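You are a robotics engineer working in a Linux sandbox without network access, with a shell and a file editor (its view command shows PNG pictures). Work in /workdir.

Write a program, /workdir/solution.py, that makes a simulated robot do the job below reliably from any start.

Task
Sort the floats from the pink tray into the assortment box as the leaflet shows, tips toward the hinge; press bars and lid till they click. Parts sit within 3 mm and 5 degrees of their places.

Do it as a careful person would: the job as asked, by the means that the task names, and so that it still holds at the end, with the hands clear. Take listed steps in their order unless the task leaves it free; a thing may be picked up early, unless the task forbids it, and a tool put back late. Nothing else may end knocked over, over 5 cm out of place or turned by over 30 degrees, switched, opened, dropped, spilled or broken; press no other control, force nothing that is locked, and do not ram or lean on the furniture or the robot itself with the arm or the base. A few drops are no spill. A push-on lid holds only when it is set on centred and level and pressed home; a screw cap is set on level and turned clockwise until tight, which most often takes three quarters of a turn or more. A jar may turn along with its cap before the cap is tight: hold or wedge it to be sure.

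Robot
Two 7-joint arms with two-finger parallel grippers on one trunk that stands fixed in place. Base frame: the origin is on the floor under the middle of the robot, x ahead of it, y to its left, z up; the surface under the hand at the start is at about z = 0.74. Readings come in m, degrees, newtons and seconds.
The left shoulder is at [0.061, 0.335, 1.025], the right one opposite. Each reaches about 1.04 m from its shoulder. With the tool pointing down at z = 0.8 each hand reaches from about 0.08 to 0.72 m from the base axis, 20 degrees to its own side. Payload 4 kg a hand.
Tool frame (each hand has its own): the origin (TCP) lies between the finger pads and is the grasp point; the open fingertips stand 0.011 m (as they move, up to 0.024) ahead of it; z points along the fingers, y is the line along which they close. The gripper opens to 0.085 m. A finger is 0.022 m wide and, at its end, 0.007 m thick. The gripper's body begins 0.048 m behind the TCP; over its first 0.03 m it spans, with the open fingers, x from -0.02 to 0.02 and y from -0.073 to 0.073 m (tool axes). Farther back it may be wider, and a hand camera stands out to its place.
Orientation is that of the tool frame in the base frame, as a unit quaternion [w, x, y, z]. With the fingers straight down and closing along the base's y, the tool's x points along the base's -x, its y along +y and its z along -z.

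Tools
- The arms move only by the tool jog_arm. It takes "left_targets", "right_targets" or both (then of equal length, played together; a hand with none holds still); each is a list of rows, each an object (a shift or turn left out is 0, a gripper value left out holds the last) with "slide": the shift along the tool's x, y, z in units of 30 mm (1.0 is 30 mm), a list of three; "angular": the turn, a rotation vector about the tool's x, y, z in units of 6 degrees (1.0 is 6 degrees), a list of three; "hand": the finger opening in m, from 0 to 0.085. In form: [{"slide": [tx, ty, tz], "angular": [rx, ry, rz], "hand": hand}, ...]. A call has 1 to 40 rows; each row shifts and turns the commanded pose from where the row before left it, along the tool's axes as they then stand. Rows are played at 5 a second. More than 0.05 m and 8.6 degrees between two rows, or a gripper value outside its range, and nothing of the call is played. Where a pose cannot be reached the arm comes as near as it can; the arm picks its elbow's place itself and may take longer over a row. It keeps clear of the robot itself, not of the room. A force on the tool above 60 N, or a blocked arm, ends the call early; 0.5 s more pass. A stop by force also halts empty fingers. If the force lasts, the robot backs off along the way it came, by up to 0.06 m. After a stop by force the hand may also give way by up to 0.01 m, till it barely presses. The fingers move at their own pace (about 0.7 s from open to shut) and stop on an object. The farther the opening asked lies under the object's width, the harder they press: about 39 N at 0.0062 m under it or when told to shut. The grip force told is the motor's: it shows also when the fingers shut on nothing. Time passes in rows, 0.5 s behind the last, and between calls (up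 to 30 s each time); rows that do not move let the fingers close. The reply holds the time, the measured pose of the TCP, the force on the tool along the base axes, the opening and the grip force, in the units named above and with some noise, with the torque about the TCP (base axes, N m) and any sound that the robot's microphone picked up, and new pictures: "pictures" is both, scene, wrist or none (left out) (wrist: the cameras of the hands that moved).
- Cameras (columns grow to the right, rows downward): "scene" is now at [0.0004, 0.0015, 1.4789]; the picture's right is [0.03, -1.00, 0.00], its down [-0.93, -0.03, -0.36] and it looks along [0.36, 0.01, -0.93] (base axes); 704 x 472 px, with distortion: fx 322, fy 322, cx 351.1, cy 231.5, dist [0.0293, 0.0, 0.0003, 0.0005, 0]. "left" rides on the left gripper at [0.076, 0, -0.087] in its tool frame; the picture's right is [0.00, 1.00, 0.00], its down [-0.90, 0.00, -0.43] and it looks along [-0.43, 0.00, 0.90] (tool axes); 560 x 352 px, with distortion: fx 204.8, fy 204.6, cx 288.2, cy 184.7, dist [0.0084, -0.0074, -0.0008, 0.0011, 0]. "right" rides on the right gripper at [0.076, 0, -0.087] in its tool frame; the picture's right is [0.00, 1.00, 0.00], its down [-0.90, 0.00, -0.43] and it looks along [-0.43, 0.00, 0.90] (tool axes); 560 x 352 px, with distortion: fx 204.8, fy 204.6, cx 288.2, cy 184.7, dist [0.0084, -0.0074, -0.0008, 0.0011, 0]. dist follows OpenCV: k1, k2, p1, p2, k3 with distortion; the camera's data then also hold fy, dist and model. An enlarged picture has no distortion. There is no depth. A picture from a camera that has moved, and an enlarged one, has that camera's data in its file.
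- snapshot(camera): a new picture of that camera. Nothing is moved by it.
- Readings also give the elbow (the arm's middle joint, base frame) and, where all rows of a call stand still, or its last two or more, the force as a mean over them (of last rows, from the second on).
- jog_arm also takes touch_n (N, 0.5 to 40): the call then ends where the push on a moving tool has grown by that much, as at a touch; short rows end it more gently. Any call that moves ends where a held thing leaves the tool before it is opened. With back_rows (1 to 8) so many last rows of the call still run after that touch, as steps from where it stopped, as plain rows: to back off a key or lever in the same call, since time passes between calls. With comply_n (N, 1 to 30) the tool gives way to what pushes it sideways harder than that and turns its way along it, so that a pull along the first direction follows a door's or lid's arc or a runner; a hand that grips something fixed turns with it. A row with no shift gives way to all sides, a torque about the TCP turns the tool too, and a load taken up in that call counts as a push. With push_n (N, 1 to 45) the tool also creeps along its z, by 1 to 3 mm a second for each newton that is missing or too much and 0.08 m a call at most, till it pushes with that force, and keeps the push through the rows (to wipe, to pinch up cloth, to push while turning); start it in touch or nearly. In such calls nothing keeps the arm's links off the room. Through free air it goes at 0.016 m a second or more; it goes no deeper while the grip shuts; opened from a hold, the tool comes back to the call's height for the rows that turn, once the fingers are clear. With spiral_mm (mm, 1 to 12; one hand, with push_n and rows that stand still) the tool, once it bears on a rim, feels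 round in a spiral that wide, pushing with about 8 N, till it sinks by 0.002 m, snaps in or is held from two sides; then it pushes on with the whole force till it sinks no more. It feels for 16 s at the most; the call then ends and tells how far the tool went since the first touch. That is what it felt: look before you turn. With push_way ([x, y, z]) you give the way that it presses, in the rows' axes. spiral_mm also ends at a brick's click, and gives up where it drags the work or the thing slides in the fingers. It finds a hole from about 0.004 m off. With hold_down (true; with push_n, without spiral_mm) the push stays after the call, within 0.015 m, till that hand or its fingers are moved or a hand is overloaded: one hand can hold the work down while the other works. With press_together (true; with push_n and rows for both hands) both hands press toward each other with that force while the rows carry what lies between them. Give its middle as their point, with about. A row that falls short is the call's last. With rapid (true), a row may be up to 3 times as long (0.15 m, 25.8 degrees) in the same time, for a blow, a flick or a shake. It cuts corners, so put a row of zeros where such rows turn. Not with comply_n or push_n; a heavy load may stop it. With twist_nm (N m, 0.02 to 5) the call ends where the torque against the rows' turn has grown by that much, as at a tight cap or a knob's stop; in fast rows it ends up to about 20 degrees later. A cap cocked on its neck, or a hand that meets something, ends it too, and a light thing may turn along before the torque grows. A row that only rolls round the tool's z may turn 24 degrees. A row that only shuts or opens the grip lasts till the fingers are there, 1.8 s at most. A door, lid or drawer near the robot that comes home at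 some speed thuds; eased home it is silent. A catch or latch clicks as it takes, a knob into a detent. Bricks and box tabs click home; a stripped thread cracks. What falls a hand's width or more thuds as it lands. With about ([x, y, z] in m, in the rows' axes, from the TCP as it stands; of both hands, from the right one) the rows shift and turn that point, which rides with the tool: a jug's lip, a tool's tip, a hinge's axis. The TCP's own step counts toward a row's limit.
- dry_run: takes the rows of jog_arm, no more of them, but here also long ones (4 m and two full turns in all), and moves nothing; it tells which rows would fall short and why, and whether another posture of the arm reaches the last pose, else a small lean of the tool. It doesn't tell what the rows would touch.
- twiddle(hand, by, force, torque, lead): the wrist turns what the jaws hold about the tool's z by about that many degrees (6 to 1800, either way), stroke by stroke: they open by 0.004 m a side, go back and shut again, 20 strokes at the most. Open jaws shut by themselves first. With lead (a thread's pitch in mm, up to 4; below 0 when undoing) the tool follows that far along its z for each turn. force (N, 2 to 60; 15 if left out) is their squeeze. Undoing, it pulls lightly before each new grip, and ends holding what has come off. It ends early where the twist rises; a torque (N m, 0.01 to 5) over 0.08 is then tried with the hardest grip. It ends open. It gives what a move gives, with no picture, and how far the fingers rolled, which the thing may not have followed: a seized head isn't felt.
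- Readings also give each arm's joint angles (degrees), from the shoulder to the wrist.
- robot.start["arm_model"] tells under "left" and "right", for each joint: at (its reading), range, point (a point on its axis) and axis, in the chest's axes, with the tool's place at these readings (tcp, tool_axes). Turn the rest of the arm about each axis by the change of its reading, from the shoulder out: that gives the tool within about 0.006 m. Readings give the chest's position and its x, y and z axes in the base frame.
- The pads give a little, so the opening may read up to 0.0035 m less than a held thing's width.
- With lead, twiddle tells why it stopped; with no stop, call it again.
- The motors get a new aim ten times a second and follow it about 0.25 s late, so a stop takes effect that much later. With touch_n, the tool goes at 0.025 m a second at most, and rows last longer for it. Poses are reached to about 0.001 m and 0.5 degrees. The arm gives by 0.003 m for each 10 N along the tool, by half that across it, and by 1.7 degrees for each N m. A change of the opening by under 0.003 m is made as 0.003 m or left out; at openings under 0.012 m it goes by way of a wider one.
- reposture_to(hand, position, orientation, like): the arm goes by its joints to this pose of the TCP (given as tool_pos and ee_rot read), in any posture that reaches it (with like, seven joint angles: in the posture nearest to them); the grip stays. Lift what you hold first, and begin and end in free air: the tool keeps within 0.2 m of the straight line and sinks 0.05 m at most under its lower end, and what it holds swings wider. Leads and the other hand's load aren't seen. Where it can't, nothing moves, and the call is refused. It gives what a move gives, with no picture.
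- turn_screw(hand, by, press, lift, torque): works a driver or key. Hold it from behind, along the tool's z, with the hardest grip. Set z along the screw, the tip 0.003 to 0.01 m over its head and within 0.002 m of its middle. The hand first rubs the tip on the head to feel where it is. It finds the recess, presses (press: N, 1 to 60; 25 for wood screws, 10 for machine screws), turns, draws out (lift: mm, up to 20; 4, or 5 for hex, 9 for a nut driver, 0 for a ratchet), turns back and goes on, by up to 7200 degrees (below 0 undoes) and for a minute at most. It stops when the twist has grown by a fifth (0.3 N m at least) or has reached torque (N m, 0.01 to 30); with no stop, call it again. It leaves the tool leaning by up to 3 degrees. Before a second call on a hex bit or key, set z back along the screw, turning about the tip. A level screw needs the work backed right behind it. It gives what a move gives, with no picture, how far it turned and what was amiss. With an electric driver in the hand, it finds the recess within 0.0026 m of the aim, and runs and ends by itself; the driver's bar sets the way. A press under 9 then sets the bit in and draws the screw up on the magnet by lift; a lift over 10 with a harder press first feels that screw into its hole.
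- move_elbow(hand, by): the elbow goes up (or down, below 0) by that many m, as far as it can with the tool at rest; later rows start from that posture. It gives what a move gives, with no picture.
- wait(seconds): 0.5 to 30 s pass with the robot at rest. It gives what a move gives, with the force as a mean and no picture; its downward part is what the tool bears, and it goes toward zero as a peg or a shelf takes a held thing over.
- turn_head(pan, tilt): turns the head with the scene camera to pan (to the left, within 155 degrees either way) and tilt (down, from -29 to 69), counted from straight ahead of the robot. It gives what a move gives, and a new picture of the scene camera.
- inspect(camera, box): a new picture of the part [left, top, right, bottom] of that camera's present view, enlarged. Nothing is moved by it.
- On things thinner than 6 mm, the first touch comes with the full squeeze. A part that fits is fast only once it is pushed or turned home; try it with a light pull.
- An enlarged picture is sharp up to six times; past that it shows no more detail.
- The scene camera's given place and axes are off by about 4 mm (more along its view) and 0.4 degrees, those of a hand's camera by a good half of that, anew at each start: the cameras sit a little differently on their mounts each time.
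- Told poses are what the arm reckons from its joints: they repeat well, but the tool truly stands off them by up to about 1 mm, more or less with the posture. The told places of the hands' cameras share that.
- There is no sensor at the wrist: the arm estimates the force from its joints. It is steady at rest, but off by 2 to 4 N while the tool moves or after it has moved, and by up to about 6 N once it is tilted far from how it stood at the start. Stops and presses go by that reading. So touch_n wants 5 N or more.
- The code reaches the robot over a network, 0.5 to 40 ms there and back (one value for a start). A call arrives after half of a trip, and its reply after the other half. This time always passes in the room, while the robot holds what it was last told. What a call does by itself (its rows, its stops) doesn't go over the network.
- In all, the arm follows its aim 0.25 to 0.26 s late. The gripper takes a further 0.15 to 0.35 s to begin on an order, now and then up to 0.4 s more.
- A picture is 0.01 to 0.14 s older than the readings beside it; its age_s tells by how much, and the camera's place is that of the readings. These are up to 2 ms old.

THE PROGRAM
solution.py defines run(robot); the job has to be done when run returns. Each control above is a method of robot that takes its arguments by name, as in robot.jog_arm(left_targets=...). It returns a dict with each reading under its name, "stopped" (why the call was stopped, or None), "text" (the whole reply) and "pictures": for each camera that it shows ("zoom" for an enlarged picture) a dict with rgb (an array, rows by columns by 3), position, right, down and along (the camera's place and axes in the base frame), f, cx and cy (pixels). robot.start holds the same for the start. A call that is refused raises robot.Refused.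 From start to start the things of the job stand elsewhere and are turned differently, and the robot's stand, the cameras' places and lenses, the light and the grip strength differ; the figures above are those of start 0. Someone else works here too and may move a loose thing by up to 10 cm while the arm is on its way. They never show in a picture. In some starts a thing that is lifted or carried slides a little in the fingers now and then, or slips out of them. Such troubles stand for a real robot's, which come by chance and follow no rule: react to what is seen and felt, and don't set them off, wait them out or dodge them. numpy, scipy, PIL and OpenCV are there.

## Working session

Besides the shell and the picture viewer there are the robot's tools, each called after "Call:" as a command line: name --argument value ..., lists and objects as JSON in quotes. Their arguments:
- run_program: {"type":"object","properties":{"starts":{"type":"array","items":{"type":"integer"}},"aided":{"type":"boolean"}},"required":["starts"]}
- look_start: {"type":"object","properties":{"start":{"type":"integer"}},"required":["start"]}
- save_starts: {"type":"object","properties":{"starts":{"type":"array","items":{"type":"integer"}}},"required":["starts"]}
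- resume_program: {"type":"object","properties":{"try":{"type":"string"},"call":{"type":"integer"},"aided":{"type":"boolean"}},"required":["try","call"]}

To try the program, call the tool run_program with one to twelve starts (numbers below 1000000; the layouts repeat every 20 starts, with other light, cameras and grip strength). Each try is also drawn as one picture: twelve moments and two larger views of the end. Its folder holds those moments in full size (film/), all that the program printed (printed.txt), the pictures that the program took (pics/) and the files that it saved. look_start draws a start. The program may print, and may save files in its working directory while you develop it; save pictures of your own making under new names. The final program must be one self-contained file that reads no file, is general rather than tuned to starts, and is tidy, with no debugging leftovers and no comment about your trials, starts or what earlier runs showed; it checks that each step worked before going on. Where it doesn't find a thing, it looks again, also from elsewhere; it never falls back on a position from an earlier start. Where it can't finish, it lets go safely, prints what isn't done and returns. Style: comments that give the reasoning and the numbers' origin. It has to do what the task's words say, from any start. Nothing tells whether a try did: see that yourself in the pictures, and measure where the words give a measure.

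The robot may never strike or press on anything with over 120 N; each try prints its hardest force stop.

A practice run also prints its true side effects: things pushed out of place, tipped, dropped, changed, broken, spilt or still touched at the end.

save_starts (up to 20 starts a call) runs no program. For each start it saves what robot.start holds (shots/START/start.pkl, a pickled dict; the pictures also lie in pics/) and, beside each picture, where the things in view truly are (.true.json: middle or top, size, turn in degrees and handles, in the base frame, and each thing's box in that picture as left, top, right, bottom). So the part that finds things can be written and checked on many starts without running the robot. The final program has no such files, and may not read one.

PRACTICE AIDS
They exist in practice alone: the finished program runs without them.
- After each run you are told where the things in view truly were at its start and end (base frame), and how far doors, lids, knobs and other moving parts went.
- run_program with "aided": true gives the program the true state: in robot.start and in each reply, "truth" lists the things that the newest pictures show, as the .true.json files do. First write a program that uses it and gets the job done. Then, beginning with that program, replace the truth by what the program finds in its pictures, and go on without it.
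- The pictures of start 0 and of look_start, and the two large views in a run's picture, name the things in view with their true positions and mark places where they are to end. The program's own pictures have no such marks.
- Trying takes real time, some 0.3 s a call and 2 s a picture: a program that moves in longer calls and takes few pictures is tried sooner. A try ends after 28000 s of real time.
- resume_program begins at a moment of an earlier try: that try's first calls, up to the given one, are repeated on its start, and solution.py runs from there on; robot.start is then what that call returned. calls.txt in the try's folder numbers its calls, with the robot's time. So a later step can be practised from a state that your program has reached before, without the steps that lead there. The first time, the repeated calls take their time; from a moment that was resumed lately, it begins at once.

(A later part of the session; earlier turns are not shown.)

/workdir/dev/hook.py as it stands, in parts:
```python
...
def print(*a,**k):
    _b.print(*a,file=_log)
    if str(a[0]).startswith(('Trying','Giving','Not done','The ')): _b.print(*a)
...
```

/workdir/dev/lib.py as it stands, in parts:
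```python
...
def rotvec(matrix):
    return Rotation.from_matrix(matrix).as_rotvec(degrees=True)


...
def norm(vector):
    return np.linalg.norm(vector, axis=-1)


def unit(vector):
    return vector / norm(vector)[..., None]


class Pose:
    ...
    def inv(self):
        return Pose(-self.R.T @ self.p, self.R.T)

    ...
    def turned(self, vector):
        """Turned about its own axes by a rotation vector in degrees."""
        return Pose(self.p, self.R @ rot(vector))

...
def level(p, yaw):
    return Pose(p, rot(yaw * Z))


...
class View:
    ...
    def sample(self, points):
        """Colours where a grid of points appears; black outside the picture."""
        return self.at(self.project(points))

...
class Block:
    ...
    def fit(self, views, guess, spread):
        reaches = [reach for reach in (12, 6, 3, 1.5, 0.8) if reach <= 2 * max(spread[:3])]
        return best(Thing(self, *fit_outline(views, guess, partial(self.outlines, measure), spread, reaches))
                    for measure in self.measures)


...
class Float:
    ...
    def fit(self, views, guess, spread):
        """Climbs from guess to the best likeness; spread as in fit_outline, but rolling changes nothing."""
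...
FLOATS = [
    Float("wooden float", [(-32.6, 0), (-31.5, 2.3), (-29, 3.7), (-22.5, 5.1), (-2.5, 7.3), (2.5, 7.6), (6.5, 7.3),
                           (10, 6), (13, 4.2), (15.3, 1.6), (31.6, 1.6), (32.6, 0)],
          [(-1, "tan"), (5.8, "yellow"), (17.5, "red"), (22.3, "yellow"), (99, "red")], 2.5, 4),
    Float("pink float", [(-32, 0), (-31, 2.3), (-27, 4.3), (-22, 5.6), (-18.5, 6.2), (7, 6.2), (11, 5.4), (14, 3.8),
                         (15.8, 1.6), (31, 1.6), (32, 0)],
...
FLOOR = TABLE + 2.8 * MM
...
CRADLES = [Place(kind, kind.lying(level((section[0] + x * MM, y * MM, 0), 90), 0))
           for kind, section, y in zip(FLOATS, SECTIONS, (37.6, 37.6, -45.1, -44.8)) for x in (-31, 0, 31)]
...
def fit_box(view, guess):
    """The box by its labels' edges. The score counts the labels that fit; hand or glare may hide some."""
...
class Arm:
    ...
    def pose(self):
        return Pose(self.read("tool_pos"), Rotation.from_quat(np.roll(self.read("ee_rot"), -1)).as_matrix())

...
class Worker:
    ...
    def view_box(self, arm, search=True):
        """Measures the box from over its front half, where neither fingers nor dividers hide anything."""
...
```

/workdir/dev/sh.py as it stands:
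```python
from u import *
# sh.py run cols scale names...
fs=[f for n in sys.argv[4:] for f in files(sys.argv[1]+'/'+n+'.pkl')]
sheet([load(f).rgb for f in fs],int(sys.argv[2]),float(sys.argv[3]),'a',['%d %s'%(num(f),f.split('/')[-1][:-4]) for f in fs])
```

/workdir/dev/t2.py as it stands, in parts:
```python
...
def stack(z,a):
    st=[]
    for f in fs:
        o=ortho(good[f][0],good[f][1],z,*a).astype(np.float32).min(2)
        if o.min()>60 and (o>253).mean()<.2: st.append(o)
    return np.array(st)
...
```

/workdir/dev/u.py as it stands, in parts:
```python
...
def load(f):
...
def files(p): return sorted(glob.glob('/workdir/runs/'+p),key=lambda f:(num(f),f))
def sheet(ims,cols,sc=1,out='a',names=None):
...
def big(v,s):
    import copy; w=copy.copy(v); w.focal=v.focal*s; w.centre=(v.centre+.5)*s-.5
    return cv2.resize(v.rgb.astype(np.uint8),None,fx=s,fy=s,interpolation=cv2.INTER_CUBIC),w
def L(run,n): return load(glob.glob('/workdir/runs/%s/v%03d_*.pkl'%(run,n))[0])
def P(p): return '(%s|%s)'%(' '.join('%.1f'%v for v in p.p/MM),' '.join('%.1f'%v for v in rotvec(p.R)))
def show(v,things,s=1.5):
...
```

View /workdir/pics/a.png

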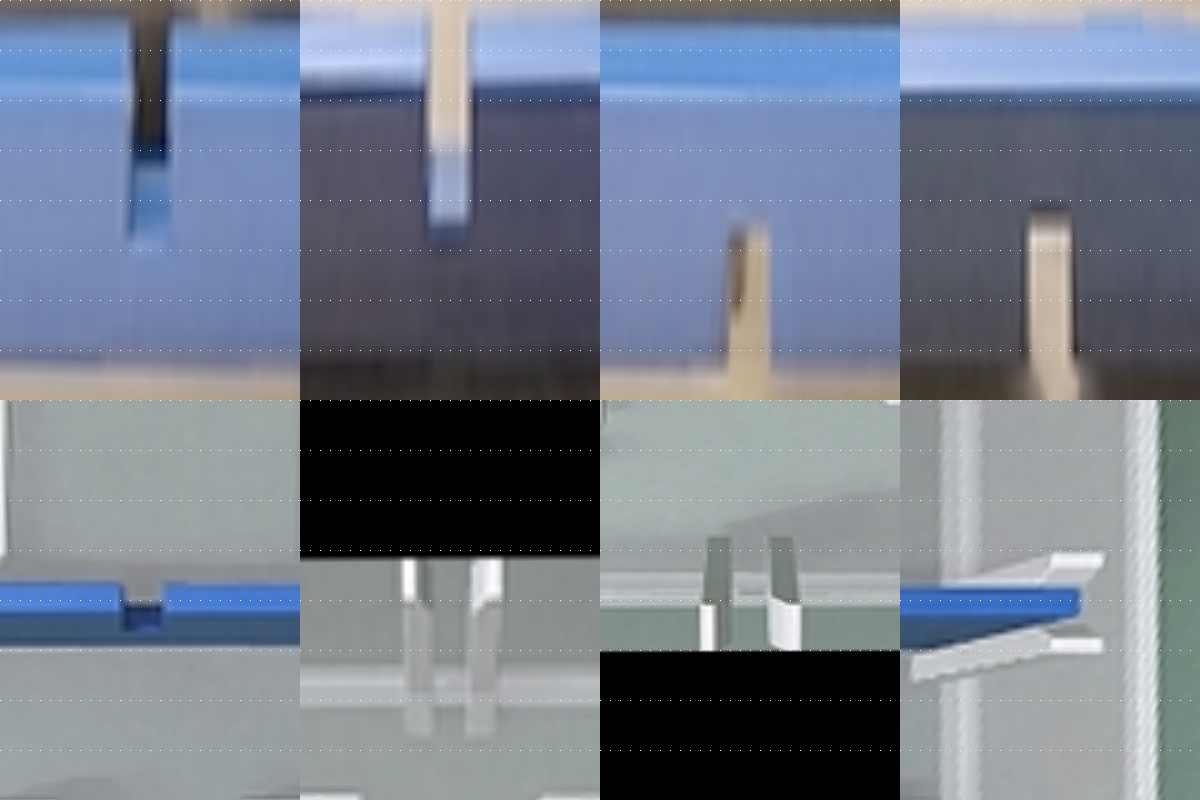

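```bash
cd /workdir && sed -n '/== install 2 /,$p' runs/014_start2/log.txt | cut -c1-150 | awk '/^== install/{print} /touch_n/&&/ (9|10) \{/{print} /  load/{print} /fit measure_load/{print} /Trying/{print}' | sed 's/{.touch_n.: 6}//; s/stopped in//; s/fit measure_load//' | head -90; grep -n "chk" runs/014_start2/log.txt | tail -14
```

```text
== install 2 wooden float #161 real 250
   wooden float (377.3 136.8 797.2|3.7 -3.0 99.6) 0.88 d (0.8 0.1 0.0|-0.0 -0.3 0.5) err [-0.7 -0.2  1.2] -0
  load (1.5 0.1 20.8|1.0 175.4 -0.1) change (0.8 0.1 0.0|-0.0 -0.3 0.5)
   jog#203 l 9  t304 [377.7 137.3 772.6] y-82 w14.9 g17 F [-0.6 -0.4  6.2]  
== install 3 wooden float #209 real 351
   wooden float (407.6 140.2 797.4|3.5 -3.1 98.4) 0.89 d (0.5 0.0 0.0|0.0 -0.2 -0.8) err [-0.4  0.2  0.4] 0
  load (2.5 0.0 21.1|-1.8 175.9 0.5) change (0.5 0.0 0.0|0.0 -0.2 -0.8)
   jog#228 l 9  t339 [407.4 141.5 772.6] y-80 w14.9 g17 F [-0.1  1.1  4.2]  
== install 4 wooden float #234 real 393
   wooden float (437.4 145.2 797.1|3.9 -3.2 99.7) 0.89 d (0.3 0.1 0.1|-0.0 -0.4 0.4) err [-0.6 -0.8  0.1] -0
  load (2.2 0.1 20.0|0.3 175.0 -9.0) change (0.3 0.1 0.1|0.0 -0.4 0.4)
   jog#254 l 9  t385 [434.2 146.5 773.6] y-81 w14.9 g21 F [-1.   0.1  2.9]  row 9 (left hand): touch 
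== install 4 wooden float #261 real 447
== install 5 pink float #280 real 478
   pink float (489.6 153.2 795.9|-0.1 0.0 98.6) 0.82 d (0.8 -0.0 0.0|-0.0 0.1 -0.5) err [-0.4  1.2 -0.1] -0
  load (-5.0 -0.0 21.1|0.0 -179.9 -0.0) change (0.8 -0.0 0.0|-0.0 0.1 -0.5)
   jog#299 l 9  t446 [489.8 146.2 771.9] y-81 w12.5 g20 F [-0.1  1.   6.9]  
== install 6 pink float #306 real 521
   pink float (520.4 156.9 796.2|-0.1 0.2 99.7) 0.82 d (-0.3 -0.1 0.0|0.0 -0.0 0.3) err [-0.6  0.9  0.2] 1
  load (-3.7 -0.1 21.0|-0.3 -179.9 -0.2) change (-0.3 -0.1 0.0|0.0 -0.0 0.3)
   jog#326 l 9  t493 [521.3 152.8 772. ] y-81 w12.5 g18 F [-1.1  0.8  5. ]  row 9 (left hand): touch 
== install 7 pink float #333 real 574
   pink float (550.6 163.7 796.0|0.2 -0.1 99.0) 0.82 d (1.4 -0.0 0.1|-0.0 -0.1 0.0) err [-0.4  0.7 -0. ] -0
  load (-5.2 -0.0 21.6|-0.0 -179.8 0.2) change (1.4 -0.0 0.1|-0.0 -0.1 0.0)
   jog#353 l 9  t540 [552.5 156.5 771.5] y-81 w12.5 g18 F [-0.6 -0.9  3.9]  row 9 (left hand): touch 
== install 8 lime float #360 real 631
   lime float (387.1 52.3 796.9|3.8 -2.8 98.9) 0.61 d (0.6 0.1 0.0|-0.0 -0.0 0.2) err [-0.9  0.3 -0.1] -0
  load (-6.9 0.1 20.2|0.7 176.0 0.2) change (0.6 0.1 0.0|-0.0 -0.0 0.2)
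   lime float (386.4 52.3 794.3|3.8 -2.5 99.0) 0.64 d (-0.0 -0.0 0.0|0.0 0.0 -0.1) err [-0.6  0.3  0.3] 0
  load (-6.9 0.0 20.2|0.5 176.0 0.2) change (-0.0 -0.0 0.0|0.0 0.0 -0.1)
== install 9 lime float #395 real 697
   lime float (420.6 55.9 796.4|3.5 -3.1 100.3) 0.63 d (-0.1 -0.2 0.0|-0.0 0.0 0.7) err [-0.4 -0.1  0.4] 0
  load (-6.7 -0.2 20.4|0.5 176.0 -0.3) change (-0.1 -0.2 0.0|-0.0 0.0 0.7)
== install 0 long divider #421 real 744
== install 10 lime float #424 real 748
   lime float (449.8 65.0 796.0|3.1 -2.8 99.4) 0.62 d (3.3 -0.2 -0.1|-0.0 0.1 -0.3) err [-0.2  1.  -0. ] 0
  load (-9.6 -0.2 19.2|-1.0 176.2 0.5) change (3.3 -0.2 -0.1|0.0 0.1 -0.3)
   jog#443 l 9  t676 [452.8  51.1 771.9] y-79 w13.2 g21 F [-0.4  0.9  1.7]  row 9 (left hand): touch 
== install 10 lime float #450 real 791
== install 11 orange float #470 real 830
   orange float (504.4 70.8 799.0|6.3 -5.2 99.4) 0.74 d (-0.1 0.0 0.2|0.0 -0.2 0.1) err [-0.6 -0.2  0. ] -0
  load (-2.4 0.0 20.7|-0.2 172.8 0.0) change (-0.1 0.0 0.2|-0.0 -0.2 0.1)
   jog#490 l 9  t754 [504.4  67.1 773.3] y-81 w16.8 g16 F [-0.3  3.7  7.3]  
== install 12 orange float #496 real 887
   orange float (535.1 77.0 798.3|6.6 -5.3 96.3) 0.69 d (1.4 0.0 0.4|0.0 -0.3 -3.0) err [0.1 0.  0.3] 0
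  load (-3.8 0.0 20.7|-4.9 172.8 -1.0) change (1.4 0.0 0.4|0.0 -0.3 -3.0)
   jog#516 l 9  t806 [536.2  71.2 773.4] y-78 w16.8 g18 F [1.7 0.4 3.5]  row 9 (left hand): touch 
== install 13 orange float #523 real 948
   orange float (565.4 80.3 797.6|6.6 -5.1 100.0) 0.84 d (-0.4 0.1 -0.1|-0.0 -0.3 0.6) err [-0.6 -0.7  0.6] 0
  load (-1.3 0.1 20.6|0.7 172.5 0.4) change (-0.4 0.1 -0.1|-0.0 -0.3 0.6)
   jog#543 l 9  t854 [567.4  78.6 773.4] y-81 w16.8 g17 F [-0.3  2.   5.2]  
== install 13 orange float #549 real 1007
== install 12 orange float #569 real 1057
   orange float (536.7 74.9 797.6|5.8 -4.8 97.3) 0.56 d (-0.5 0.2 -0.0|-0.0 0.1 -1.9) err [-0.3 -0.1  0.6] -1
  load (-2.6 0.2 21.8|-3.2 173.4 -0.5) change (-0.5 0.2 -0.0|-0.0 0.1 -1.9)
   jog#591 l 9  t924 [535.3  71.4 789.7] y-79 w16.8 g20 F [1.7 1.5 4.3]  row 4 (left hand): touch 
   orange float (535.5 74.6 797.8|5.9 -5.4 99.3) 0.65 d (0.0 0.0 0.0|-0.0 -0.2 -0.4) err [-0.5 -0.4  0.8] -1
  load (-2.6 0.2 21.8|-3.8 173.2 -0.5) change (0.0 0.0 0.0|-0.0 -0.2 -0.4)
   jog#601 l 9  t933 [536.9  70.3 789.8] y-78 w16.8 g20 F [-0.9 -0.3  2.9]  row 3 (left hand): touch 
   orange float (535.7 73.7 797.6|5.8 -5.2 99.0) 0.62 d (0.1 0.0 -0.2|-0.0 0.3 -0.2) err [-0.3 -0.3  0.6] -1
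  load (-2.8 0.3 21.9|-4.2 173.5 -0.5) change (0.1 0.0 -0.2|-0.0 0.3 -0.2)
   jog#611 l 9  t942 [536.9  70.5 789.8] y-78 w16.8 g19 F [ 0.1 -0.3  3.6]  row 4 (left hand): touch 
   orange float (535.2 74.2 797.3|6.2 -5.1 98.7) 0.69 d (-0.0 -0.0 -0.0|-0.0 0.2 0.0) err [-0.8  0.2  0.3] -1
  load (-2.8 0.2 22.0|-4.2 173.7 -0.5) change (-0.0 -0.0 -0.0|0.0 0.2 0.0)
   jog#621 l 9  t950 [535.1  69.9 789.8] y-78 w16.8 g19 F [-0.4  2.1  2.3]  row 3 (left hand): touch 
   orange float (535.5 73.3 798.1|6.1 -5.1 99.3) 0.69 d (-0.1 -0.1 0.0|0.0 0.1 0.0) err [-0.5  0.3  0.1] -1
  load (-2.6 0.2 21.9|-4.2 173.8 -0.5) change (-0.1 -0.1 0.0|-0.0 0.1 0.0)
   jog#631 l 9  t959 [536.   71.3 789.5] y-78 w16.8 g19 F [-0.7  0.5  2.6]  row 4 (left hand): touch 
Trying again: the orange float does not go down into its place.
== install 12 orange float #633 real 1165
   orange float (535.9 74.4 798.0|6.2 -5.3 99.4) 0.69 d (0.2 0.1 0.0|-0.0 0.1 -0.0) err [-0.1  0.4  1. ] -0
  load (-2.8 0.2 21.9|-4.2 173.9 -0.5) change (0.2 0.1 0.0|-0.0 0.1 -0.0)
   jog#641 l 9  t968 [536.5  71.2 789.7] y-78 w16.8 g20 F [-0.2 -0.3  5.6]  row 3 (left hand): touch 
   orange float (536.0 73.5 797.9|6.1 -5.1 99.0) 0.67 d (0.2 0.1 -0.1|-0.0 0.2 -0.4) err [-1.   0.5 -0.1] -1
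  load (-3.0 0.3 22.0|-4.8 174.1 -0.6) change (0.2 0.1 -0.1|-0.0 0.2 -0.4)
   jog#651 l 9  t977 [536.3  68.5 789.7] y-78 w16.8 g19 F [2.2 2.1 3. ]  row 4 (left hand): touch 
   orange float (535.7 74.8 797.6|6.1 -5.1 99.2) 0.70 d (0.0 0.1 0.0|0.0 -0.0 0.1) err [-1.3  0.8  0.6] -1
  load (-3.1 0.4 21.9|-4.7 174.1 -0.6) change (0.0 0.1 0.0|0.0 -0.0 0.1)
   jog#661 l 9  t986 [538.2  70.6 789.9] y-78 w16.8 g19 F [0.6 0.5 3.4]  row 4 (left hand): touch 
   orange float (534.9 74.7 797.2|6.3 -5.4 99.0) 0.70 d (0.1 -0.1 -0.1|-0.0 0.2 -0.1) err [-1.1  0.7  0.2] -1
  load (-3.1 0.3 22.0|-4.8 174.3 -0.6) change (0.1 -0.1 -0.1|-0.0 0.2 -0.1)
   jog#671 l 9  t994 [534.9  70.4 789.8] y-77 w16.8 g19 F [1.2 0.5 3.9]  row 4 (left hand): touch 
   orange float (536.1 73.8 797.8|6.1 -4.7 99.0) 0.68 d (-0.1 0.0 -0.1|-0.0 0.1 -0.1) err [-0.9  0.8 -0.2] -1
  load (-3.1 0.3 22.2|-5.0 174.3 -0.6) change (-0.1 0.0 -0.1|-0.0 0.1 -0.1)
   jog#681 l 9  t1003 [536.9  71.4 789.5] y-77 w16.8 g19 F [0.6 1.1 4. ]  row 4 (left hand): touch 
Trying again: the orange float does not go down into its place.
== install 12 orange float #683 real 1239
   orange float (535.7 73.5 798.1|6.0 -5.0 99.2) 0.71 d (-0.1 -0.1 -0.0|-0.0 0.1 -0.1) err [-0.3  0.5  0.1] -2
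  load (-3.0 0.2 22.2|-5.1 174.5 -0.6) change (-0.1 -0.1 -0.0|-0.0 0.1 -0.1)
   jog#691 l 9  t1012 [537.5  70.2 789.7] y-77 w16.8 g20 F [0.2 0.6 3.1]  row 4 (left hand): touch 
1189:   chk orange float (-0.2 1.3 0.0|-0.0 0.0 7.6) 0.89 true (0.4 1.4 -0.7|0.2 7.0 3.4)
1209:   chk short divider (1.2 0.2 0.0|0.0 0.0 -0.1) 0.82 true (1.2 0.8 -0.3|0.0 0.0 0.4)
1210:   chk wooden float (1.3 -0.4 0.0|0.0 0.0 0.4) 0.91 true (1.8 -0.6 -0.3|0.0 4.0 1.4)
1211:   chk wooden float (0.5 -0.5 0.0|0.0 -0.0 0.2) 0.91 true (0.5 -0.8 -0.3|0.0 4.0 0.4)
1212:   chk wooden float (1.5 -0.6 0.0|0.0 -0.0 -0.4) 0.91 true (1.4 -0.4 -0.3|0.0 4.0 0.4)
1213:   chk pink float (-0.9 0.3 0.0|0.0 0.0 0.2) 0.97 true (-0.5 0.7 0.0|0.0 0.0 0.4)
1214:   chk pink float (-0.2 -1.1 0.0|0.0 0.0 -0.2) 0.97 true (0.0 -0.9 0.0|0.0 0.0 0.4)
1215:   chk pink float (-0.8 -1.1 0.0|0.0 0.0 -0.0) 0.97 true (-0.2 -1.3 0.0|0.0 0.0 0.4)
1216:   chk lime float (0.1 0.3 0.0|0.0 0.0 1.8) 0.91 true (0.5 0.5 0.0|0.1 4.0 3.4)
1217:   chk lime float (0.8 -0.3 0.0|-0.0 0.0 -1.7) 0.92 true (1.2 -0.1 -0.0|-0.0 4.0 -0.6)
1218:   chk long divider (-0.4 0.5 0.0|0.0 0.0 0.1) 0.48 true (0.2 1.0 -0.3|0.0 0.0 0.4)
1219:   chk lime float (0.2 0.8 0.0|-0.0 0.0 1.8) 0.85 true (0.2 0.7 0.1|0.1 4.0 2.4)
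1220:   chk orange float (-0.4 0.2 0.0|0.0 -0.0 3.4) 0.89 true (0.6 0.3 -0.7|0.0 7.0 0.4)
1221:   chk orange float (-0.5 1.1 0.0|-0.0 -0.0 3.7) 0.89 true (-0.5 1.0 -0.6|0.1 7.0 1.4)
```

```bash
cd /workdir/dev && ls ../runs/014_start2 | grep view_box | tail -3; cat > t.py <<'E'
from u import *
v=load(files('014_start2/*view_box.pkl')[-1]); box=fit_box(v,v.box).pose
th=[p.part.fit([v],box@p.pose,(2,1.5,0,0,0,4)) for p in CRADLES]
print(v.size); sheet([big(v,2.2)[0],show(v,th,2.2)],1)
E
python3 t.py
```

```text
v116_view_box.pkl
v119_view_box.pkl
v120_view_box.pkl
[560 350]
```

View /workdir/pics/a.png

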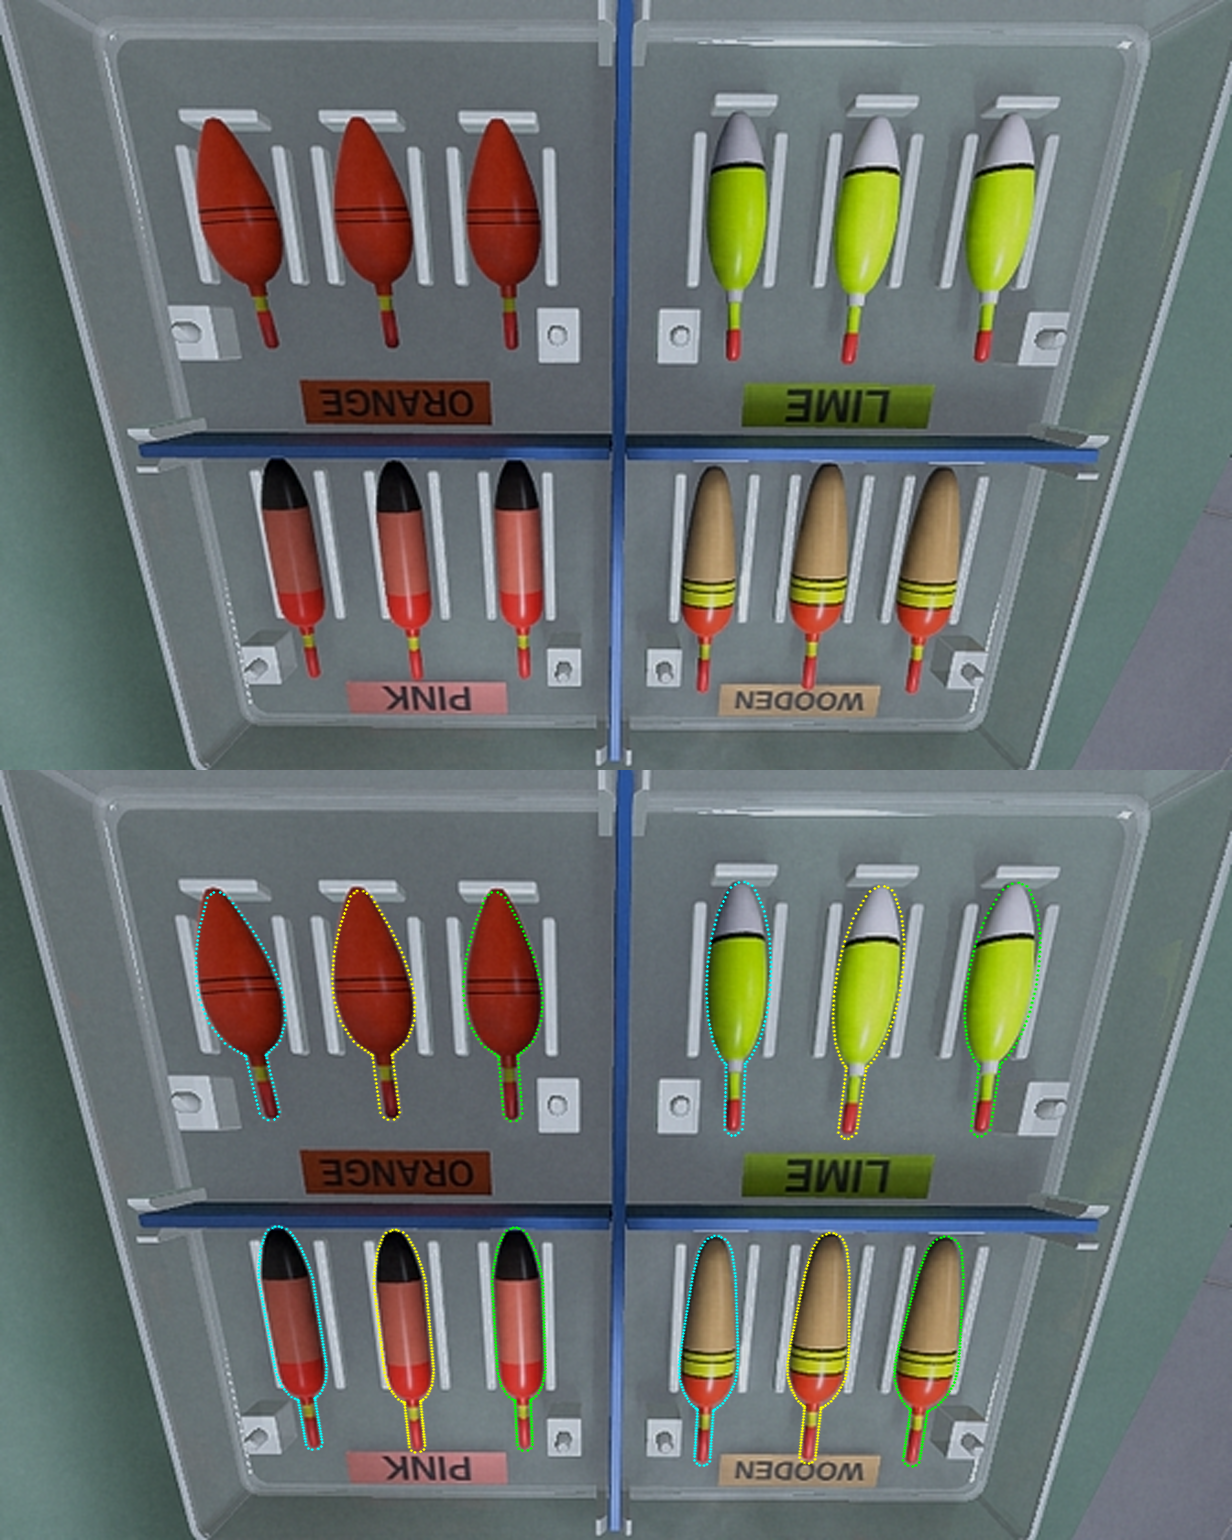

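```bash
cd /workdir/dev && grep "fit pick" ../runs/014_start2/log.txt | grep float | awk 'NR%2==1' | cut -c11-140; cat > t.py <<'E'
from u import *
v=load(files('014_start2/*view_box.pkl')[-1]); box=fit_box(v,v.box).pose
for p in CRADLES:
    s=box@p.pose; q=min(v.truth,key=lambda q:norm(np.array(q['centre'])-s.p))
    if abs(p.pose.p[0])<.05: continue
    g=level(s.p,q['yaw']); t=p.part.fit([v],g,(2,1.5,0,0,5,0)); print(p.part.name,P(g.inv()@t.pose),t.score)
v=L('014_start2',39)
for q in v.truth:
    for k in FLOATS:
        if k.name in q['name']:
            g=level(q['centre'],q['yaw']); t=k.fit([v],g,(2,1.5,0,0,5,0)); print(k.name,P(g.inv()@t.pose),'%.2f'%t.score,unit(g.inv()(v.pose.p)),q.get('size'))
E
python3 t.py
```

```text
 wooden float (572.7 527.5 752.1|0.4 -3.6 12.8) 0.93 d (-0.1 0.9 1.7|-0.0 0.3 -0.6) err [-0.3 -0.5  1.1] -0
 wooden float (401.0 416.9 752.1|-5.7 -0.6 -168.4) 0.88 d (-0.1 0.7 1.6|-0.0 0.1 -0.2) err [ 0.  -0.1  1.1] 1
 wooden float (573.4 417.6 752.2|-0.1 -3.5 -7.1) 0.89 d (0.0 -0.8 1.8|-0.0 0.5 0.3) err [-0.6  0.6  1.2] -0
 wooden float (437.4 146.1 750.7|4.0 -3.2 101.0) 0.93 d (0.1 0.2 0.2|-0.0 -0.5 -0.3) err [-0.6  0.1  0.7] 0
 pink float (572.7 472.4 751.2|0.8 -0.1 170.7) 0.96 d (-0.2 0.9 2.0|-0.0 -0.5 -0.0) err [-0.3 -0.6  1.2] -0
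 pink float (573.1 582.1 751.4|0.0 0.5 -6.7) 0.94 d (0.4 -0.8 2.2|0.0 0.5 0.3) err [0.1 0.1 1.4] 0
 pink float (401.3 471.6 751.8|-0.0 0.6 7.4) 0.93 d (-0.1 -1.0 2.6|-0.0 0.6 0.3) err [-0.7 -0.4  1.8] 0
 lime float (400.1 582.0 751.6|-0.4 -1.8 -15.7) 0.90 d (0.2 -0.6 1.5|0.0 2.1 0.7) err [ 0.1 -0.   0.6] -1
 lime float (487.0 582.2 752.3|2.2 0.2 177.8) 0.86 d (0.3 0.9 2.2|0.0 2.6 -0.9) err [-0.   0.2  1.3] -0
 lime float (401.4 526.7 752.5|3.8 0.1 178.3) 0.83 d (0.1 1.0 2.5|-0.0 1.5 -0.9) err [ 0.4 -0.3  1.5] 0
 lime float (450.8 60.7 748.1|-0.3 0.5 94.2) 0.71 d (-0.5 0.2 -2.0|0.0 4.5 1.7) err [-1.2 -0.3 -1.9] -4
 orange float (484.3 520.0 753.5|0.3 -6.5 -4.7) 0.98 d (0.3 -0.7 1.7|0.0 0.5 0.2) err [-0.7 -0.   0.5] 0
 orange float (486.9 464.8 753.2|0.6 -6.4 12.6) 0.98 d (0.3 -0.5 1.4|-0.0 0.6 0.2) err [-0.1 -0.2  0.2] 1
 orange float (483.7 410.5 753.7|-0.5 -6.3 -14.6) 0.98 d (0.2 -0.8 1.9|0.0 0.7 -0.1) err [-0.3 -0.5  0.7] 0
 orange float (567.4 79.6 751.9|-3.9 2.7 101.3) 0.96 d (-0.0 -0.1 0.0|-0.0 11.2 -3.8) err [ 0.4 -0.4  0.9] 0
 orange float (566.1 79.6 751.6|1.7 -0.9 104.3) 0.91 d (0.0 -0.1 -0.2|0.0 5.4 -3.1) err [ 0.1 -0.4  0.6] 1
wooden float (1.2 -0.4 0.0|0.0 -1.3 0.0) 0.9223243699032957
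wooden float (0.5 -0.5 0.0|-0.0 -3.3 -0.0) 0.9119234752646522
pink float (-0.4 -1.1 0.0|0.0 -1.6 -0.0) 0.9694826344861404
pink float (-0.9 -1.1 0.0|0.0 -0.5 -0.0) 0.9746890108860833
lime float (0.0 0.3 0.0|0.0 -0.9 -0.0) 0.9015040673210376
lime float (0.7 -0.3 0.0|0.0 -0.1 -0.0) 0.9166813793952667
orange float (-0.3 1.1 0.0|0.0 7.4 0.0) 0.9827064068281445
orange float (0.1 1.2 0.0|0.0 7.0 -0.0) 0.9889337041993337
wooden float (0.3 -0.6 0.0|-0.0 -0.7 -0.0) 0.31 [-0.27  0.3   0.92] [0.065, 0.015, 0.015]
wooden float (0.2 -0.8 0.0|-0.0 -3.1 -0.0) 0.81 [-0.23  0.09  0.97] [0.065, 0.015, 0.015]
wooden float (0.0 1.4 0.0|-0.0 -2.5 0.0) 0.81 [-0.28 -0.28  0.92] [0.065, 0.015, 0.015]
pink float (0.5 0.9 0.0|0.0 -5.9 -0.0) 0.85 [ 0.27 -0.14  0.95] [0.064, 0.012, 0.012]
pink float (0.6 -0.9 0.0|-0.0 2.2 -0.0) 0.88 [-0.23 -0.15  0.96] [0.064, 0.012, 0.012]
pink float (0.2 -1.1 0.0|-0.0 -5.5 -0.0) 0.82 [0.25 0.16 0.95] [0.064, 0.012, 0.012]
lime float (-0.3 0.9 0.0|-0.0 3.7 0.0) 0.89 [-0.    0.12  0.99] [0.051, 0.013, 0.013]
lime float (0.4 0.9 0.0|0.0 2.8 -0.0) 0.85 [-0.23 -0.05  0.97] [0.051, 0.013, 0.013]
lime float (0.3 -0.9 0.0|-0.0 -5.3 -0.0) 0.90 [ 0.26 -0.05  0.96] [0.051, 0.013, 0.013]
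orange float (-0.2 -0.8 0.0|0.0 -0.5 -0.0) 0.85 [-0.    0.04  1.  ] [0.046, 0.017, 0.017]
orange float (-0.2 -0.2 0.0|0.0 -6.0 -0.0) 0.44 [-0.08  0.33  0.94] [0.046, 0.017, 0.017]
orange float (-0.2 -0.4 0.0|0.0 -3.0 -0.0) 0.83 [0.05 0.19 0.98] [0.046, 0.017, 0.017]
```

```bash
cd /workdir/dev && cat > t.py <<'E'
from u import *
fs=files('014_start2/*view_box.pkl')
v=load(fs[-1]); print([q for q in v.truth if 'orange' in q['name'] or 'box' in q['name']])
for f in fs[-9:]:
    v=load(f); box=fit_box(v,v.box).pose; out=[]
    for p in (CRADLES[6],CRADLES[7],CRADLES[10],CRADLES[11]):
        s=box@p.pose; q=min(v.truth,key=lambda q:norm(np.array(q['centre'])-s.p))
        if norm(np.array(q['centre'])-s.p)>.005: out.append('-'); continue
        g=level(s.p,q['yaw']); t=p.part.fit([v],g,(2,1.5,0,0,5,0)); out.append('%.1f y%d z%.4f'%(rotvec((g.inv()@t.pose).R)[1],q['yaw'],q['centre'][2]))
    print(f[-18:],out)
E
python3 t.py; ls ../runs/014_start2 | sed -n '95,125p' | tr '\n' ' '; ls ../shots/2 ../shots/2/pics; python3 -c "
import json;d=json.load(open('/workdir/shots/2/pics/000_scene.true.json'));print(str(d)[:900])"
```

```text
[{'name': 'assortment box', 'centre': [0.472, 0.109, 0.757], 'size': [0.237, 0.178, 0.034], 'yaw': 10.0, 'tilt': 0, 'foot_top_z': [0.74, 0.774]}, {'name': 'big orange float', 'centre': [0.506, 0.07, 0.751], 'size': [0.046, 0.017, 0.017], 'yaw': 100.0, 'tilt': 45, 'foot_top_z': [0.737, 0.766]}, {'name': 'big orange float', 'centre': [0.566, 0.08, 0.751], 'size': [0.046, 0.017, 0.017], 'yaw': 103.0, 'tilt': 45, 'foot_top_z': [0.737, 0.765]}, {'name': 'big orange float', 'centre': [0.536, 0.074, 0.751], 'size': [0.046, 0.017, 0.017], 'yaw': 101.0, 'tilt': 45, 'foot_top_z': [0.736, 0.766]}]
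/v096_view_box.pkl ['-2.2 y102 z0.7500', '-2.7 y98 z0.7500', '-', '-']
/v097_view_box.pkl ['-1.8 y102 z0.7500', '-1.9 y98 z0.7500', '-', '-']
/v100_view_box.pkl ['-1.7 y102 z0.7500', '-1.5 y98 z0.7500', '-', '-']
/v105_view_box.pkl ['-2.1 y102 z0.7500', '-1.4 y98 z0.7500', '-', '-']
/v110_view_box.pkl ['-1.8 y102 z0.7500', '-2.6 y98 z0.7500', '5.4 y98 z0.7510', '-']
/v115_view_box.pkl ['-2.8 y102 z0.7500', '0.9 y99 z0.7500', '6.7 y98 z0.7510', '7.1 y101 z0.7510']
/v116_view_box.pkl ['-2.5 y102 z0.7500', '0.3 y99 z0.7500', '5.0 y98 z0.7510', '7.5 y101 z0.7510']
/v119_view_box.pkl ['-0.7 y103 z0.7500', '-0.3 y99 z0.7500', '7.3 y101 z0.7510', '7.3 y103 z0.7510']
/v120_view_box.pkl ['-0.9 y103 z0.7500', '-0.1 y99 z0.7500', '7.4 y101 z0.7510', '7.0 y103 z0.7510']
v088_insert.pkl v089_measure_load.pkl v090_view_box.pkl v091_view_box.pkl v092_peer.pkl v093_pick.pkl v094_insert.pkl v095_measure_load.pkl v096_view_box.pkl v097_view_box.pkl v098_peer.pkl v099_pick.pkl v100_view_box.pkl v101_peer.pkl v102_pick.pkl v103_insert.pkl v104_measure_load.pkl v105_view_box.pkl v106_peer.pkl v107_pick.pkl v108_insert.pkl v109_measure_load.pkl v110_view_box.pkl v111_peer.pkl v112_pick.pkl v113_insert.pkl v114_measure_load.pkl v115_view_box.pkl v116_view_box.pkl v117_peer.pkl v118_pick.pkl ../shots/2:
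pics
start.pkl

../shots/2/pics:
000_left.json
000_left.png
000_left.true.json
000_right.json
000_right.png
000_right.true.json
000_scene.json
000_scene.png
000_scene.true.json
{'time_s': 0.0, 'things': [{'name': 'assortment box', 'centre': [0.472, 0.11, 0.757], 'size': [0.237, 0.178, 0.034], 'yaw': 9.0, 'tilt': 0, 'foot_top_z': [0.74, 0.774], 'box': [275, 176, 359, 273]}, {'name': 'big wooden float', 'centre': [0.573, 0.283, 0.751], 'size': [0.065, 0.015, 0.015], 'yaw': -7.0, 'tilt': 4, 'foot_top_z': [0.742, 0.761], 'box': [247, 175, 257, 196]}, {'name': 'big wooden float', 'centre': [0.573, 0.393, 0.751], 'size': [0.065, 0.015, 0.015], 'yaw': 13.0, 'tilt': 4, 'foot_top_z': [0.742, 0.761], 'box': [206, 172, 212, 194]}, {'name': 'big wooden float', 'centre': [0.4, 0.283, 0.751], 'size': [0.065, 0.015, 0.015], 'yaw': -169.0, 'tilt': 4, 'foot_top_z': [0.742, 0.761], 'box': [233, 233, 241, 257]}, {'name': 'big pink float', 'centre': [0.573, 0.338, 0.75], 'size': [0.064, 0.012, 0.012], 'yaw': 170.0, 'tilt': 0, 'foot_top_z': [0.744, 0.757], 'box': [225, 175, 237, 19
```

```bash
cd /workdir/dev && cat > t.py <<'E'
from u import *
for f in files('014_start2/v*.pkl')[40:116]:
    if 'measure' in f or 'view_box' in f:
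        v=load(f)
        if 'measure' in f:
            q=max([q for q in v.truth if 'float' in q['name']],key=lambda q:q['centre'][2]); c=np.array(q['centre'])
            print('\n',q['name'],end=' ')
        else: q=min([q for q in v.truth if 'float' in q['name']],key=lambda q:norm((q['centre']-c)[:2]))
        print(f.split('/')[-1][:9],q['yaw'],q['tilt'],round(np.ptp(q['foot_top_z'])*1000),end=' | ')
E
python3 t.py;  python3 sh.py 014_start2 3 0.7 'v101*' 'v102*' 'v104*' 'v106*' 'v107*' 'v109*'
```

```text
 big wooden float v048_meas 100.0 5 21 | v049_view 100.0 4 19 | 
 big wooden float v053_meas 98.0 4 19 | v054_view 99.0 4 19 | 
 big wooden float v058_meas 100.0 8 23 | v059_view 101.0 4 19 | v060_view 101.0 4 19 | v063_view 98.0 4 19 | 
 big pink float v067_meas 99.0 1 13 | v068_view 99.0 7 15 | 
 big pink float v072_meas 99.0 0 12 | v073_view 99.0 0 13 | 
 big pink float v077_meas 99.0 1 13 | v078_view 99.0 0 13 | 
 big lime float v082_meas 99.0 4 17 | 
 big lime float v084_meas 99.0 4 17 | v085_view 102.0 4 17 | 
 big lime float v089_meas 100.0 4 17 | v090_view 98.0 4 17 | v091_view 98.0 4 17 | 
 big lime float v095_meas 99.0 5 18 | v096_view 98.0 19 25 | v097_view 98.0 19 25 | v100_view 102.0 4 17 | 
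 big orange float v104_meas 100.0 46 29 | v105_view 100.0 45 28 | 
 big orange float v109_meas 96.0 46 29 | v110_view 98.0 45 28 | 
 big orange float v114_meas 100.0 46 29 | v115_view 101.0 45 28 | v116_view 101.0 45 28 | 
```

View /workdir/pics/a.png

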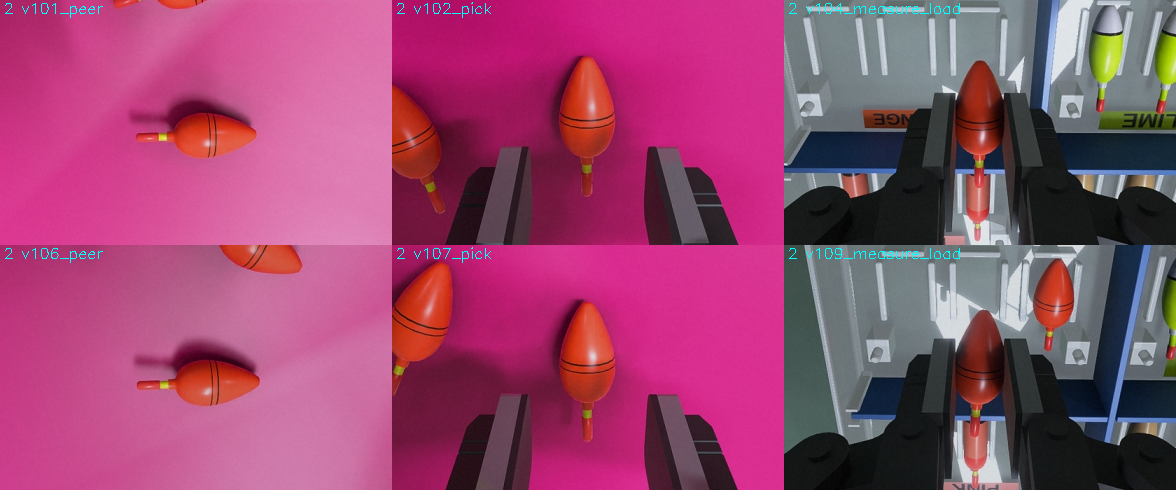

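```bash
cd /workdir/dev && cat > t.py <<'E'
from u import *
for a,b,k in ((101,102,3),(106,107,3),(111,112,3),(117,118,3),(121,122,3),(98,99,2),(92,93,2)):
    A,B=L('014_start2',a),L('014_start2',b); k=FLOATS[k]
    q=min([q for q in B.truth if k.name in q['name']],key=lambda q:norm((q['centre']-B.tool.p)[:2]))
    g=level(q['centre'],q['yaw']); t=k.fit([A,B],g,(2,2,3,0,9,4)); t=k.fit([A,B],t.pose,(1,1,1,0,4,2)); print(a,q['tilt'],q['foot_top_z'],P(g.inv()@t.pose),'%.2f'%t.score)
for a in (104,109,114):
    A=L('014_start2',a); k=FLOATS[3]; g=A.tool@A.held; g=level(g.p,g.yaw)
    print(a,[ '%d:%.2f'%(p,k.fit([A],g.turned(p*Y),(2,.5,1,0,0,3)).score) for p in (-21,-14,-7,0,7,14)])
E
python3 t.py
```

```text
101 45 [0.738, 0.767] (-0.7 -0.1 0.6|0.0 -6.5 0.2) 0.98
106 45 [0.738, 0.767] (-0.1 -0.2 0.2|0.0 -6.0 0.7) 0.98
111 45 [0.738, 0.767] (-0.1 -0.6 0.8|0.0 -6.2 0.4) 0.98
117 45 [0.737, 0.765] (-0.4 -0.3 0.4|-0.0 5.8 0.5) 0.95
121 45 [0.737, 0.765] (-0.5 -0.0 0.8|-0.0 5.6 0.4) 0.96
98 19 [0.737, 0.762] (0.1 0.2 1.7|0.0 13.8 0.5) 0.87
92 4 [0.743, 0.759] (-0.3 0.2 1.4|-0.0 -1.3 0.5) 0.85
104 ['-21:0.70', '-14:0.75', '-7:0.78', '0:0.69', '7:0.66', '14:0.61']
109 ['-21:0.66', '-14:0.71', '-7:0.70', '0:0.65', '7:0.59', '14:0.56']
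114 ['-21:0.84', '-14:0.87', '-7:0.87', '0:0.79', '7:0.70', '14:0.67']
```

```bash
cd /workdir/dev && cat > t.py <<'E'
from u import *
ims=[]
for r,n in (('014_start0',6),('014_start2',120)):
  v=L(r,n); b=[q for q in v.truth if 'box' in q['name']][0]; box=fit_box(v,level((*b['centre'][:2],FLOOR),b['yaw'])).pose; print(box.inv()(v.pose.p))
  i,j=np.mgrid[:400,:300]
  for z in (0,.009):
    for c in ((-.058,-.065,z),(.058,-.065,z),(-.058,.01,z),(.058,.01,z)):
        pts=box(np.stack([(j-150)*1e-4,(200-i)*1e-4,0*i],-1)+c); im=v.sample(pts); im[::50,::5]=(0,255,255); ims.append(im)
sheet(ims[:8]+ims[12:],4,1,names=['z0 y-65 at 200']*2+['z0 y10 at 200']*2+['z9']*8)
E
python3 t.py
```

```text
[ 0.   -0.03  0.22]
[ 0.   -0.03  0.22]
```

View /workdir/pics/a.png

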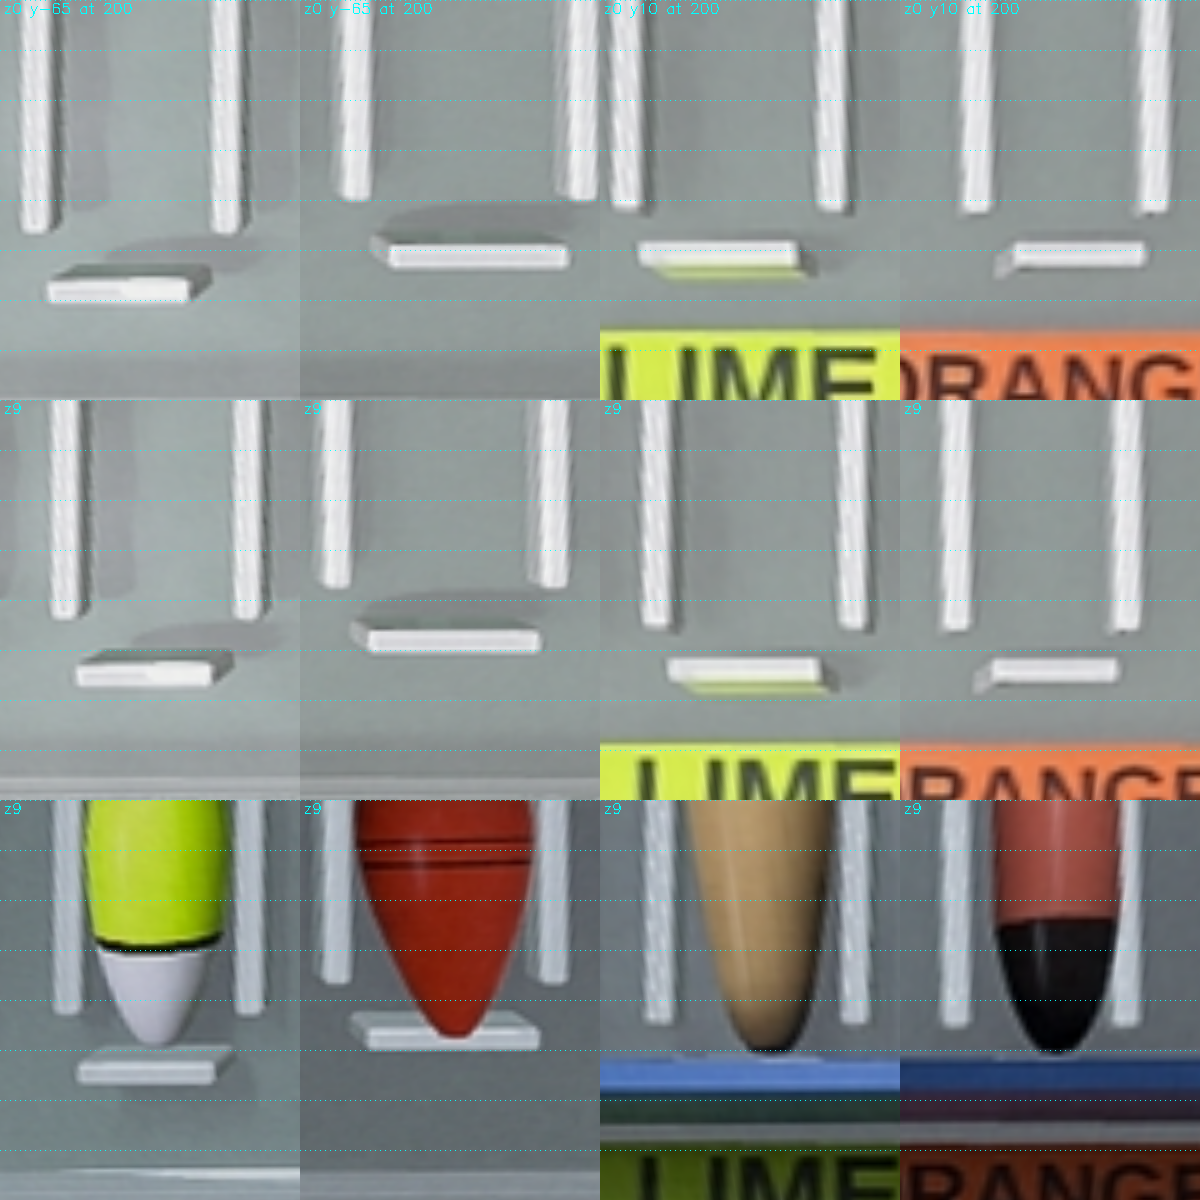

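```bash
cd /workdir && ls start0 start0/pics; ls runs/014_start2/film; python3 -c "
import json;d=json.load(open('/workdir/shots/2/pics/000_scene.true.json'));print(d.keys()); print([k for t in d['things'] for k in t if k not in ('name','centre','size','yaw','tilt','foot_top_z','box')])"; ls looks* look* 2>/dev/null | head
```

```text
start0:
pics

start0/pics:
000_left.json
000_left.png
000_right.json
000_right.png
000_scene.json
000_scene.png
00_0s.png
01_30s.png
02_89s.png
03_138s.png
04_200s.png
05_279s.png
06_431s.png
07_611s.png
08_758s.png
09_896s.png
10_1102s.png
11_1237s.png
dict_keys(['time_s', 'things'])
[]
```

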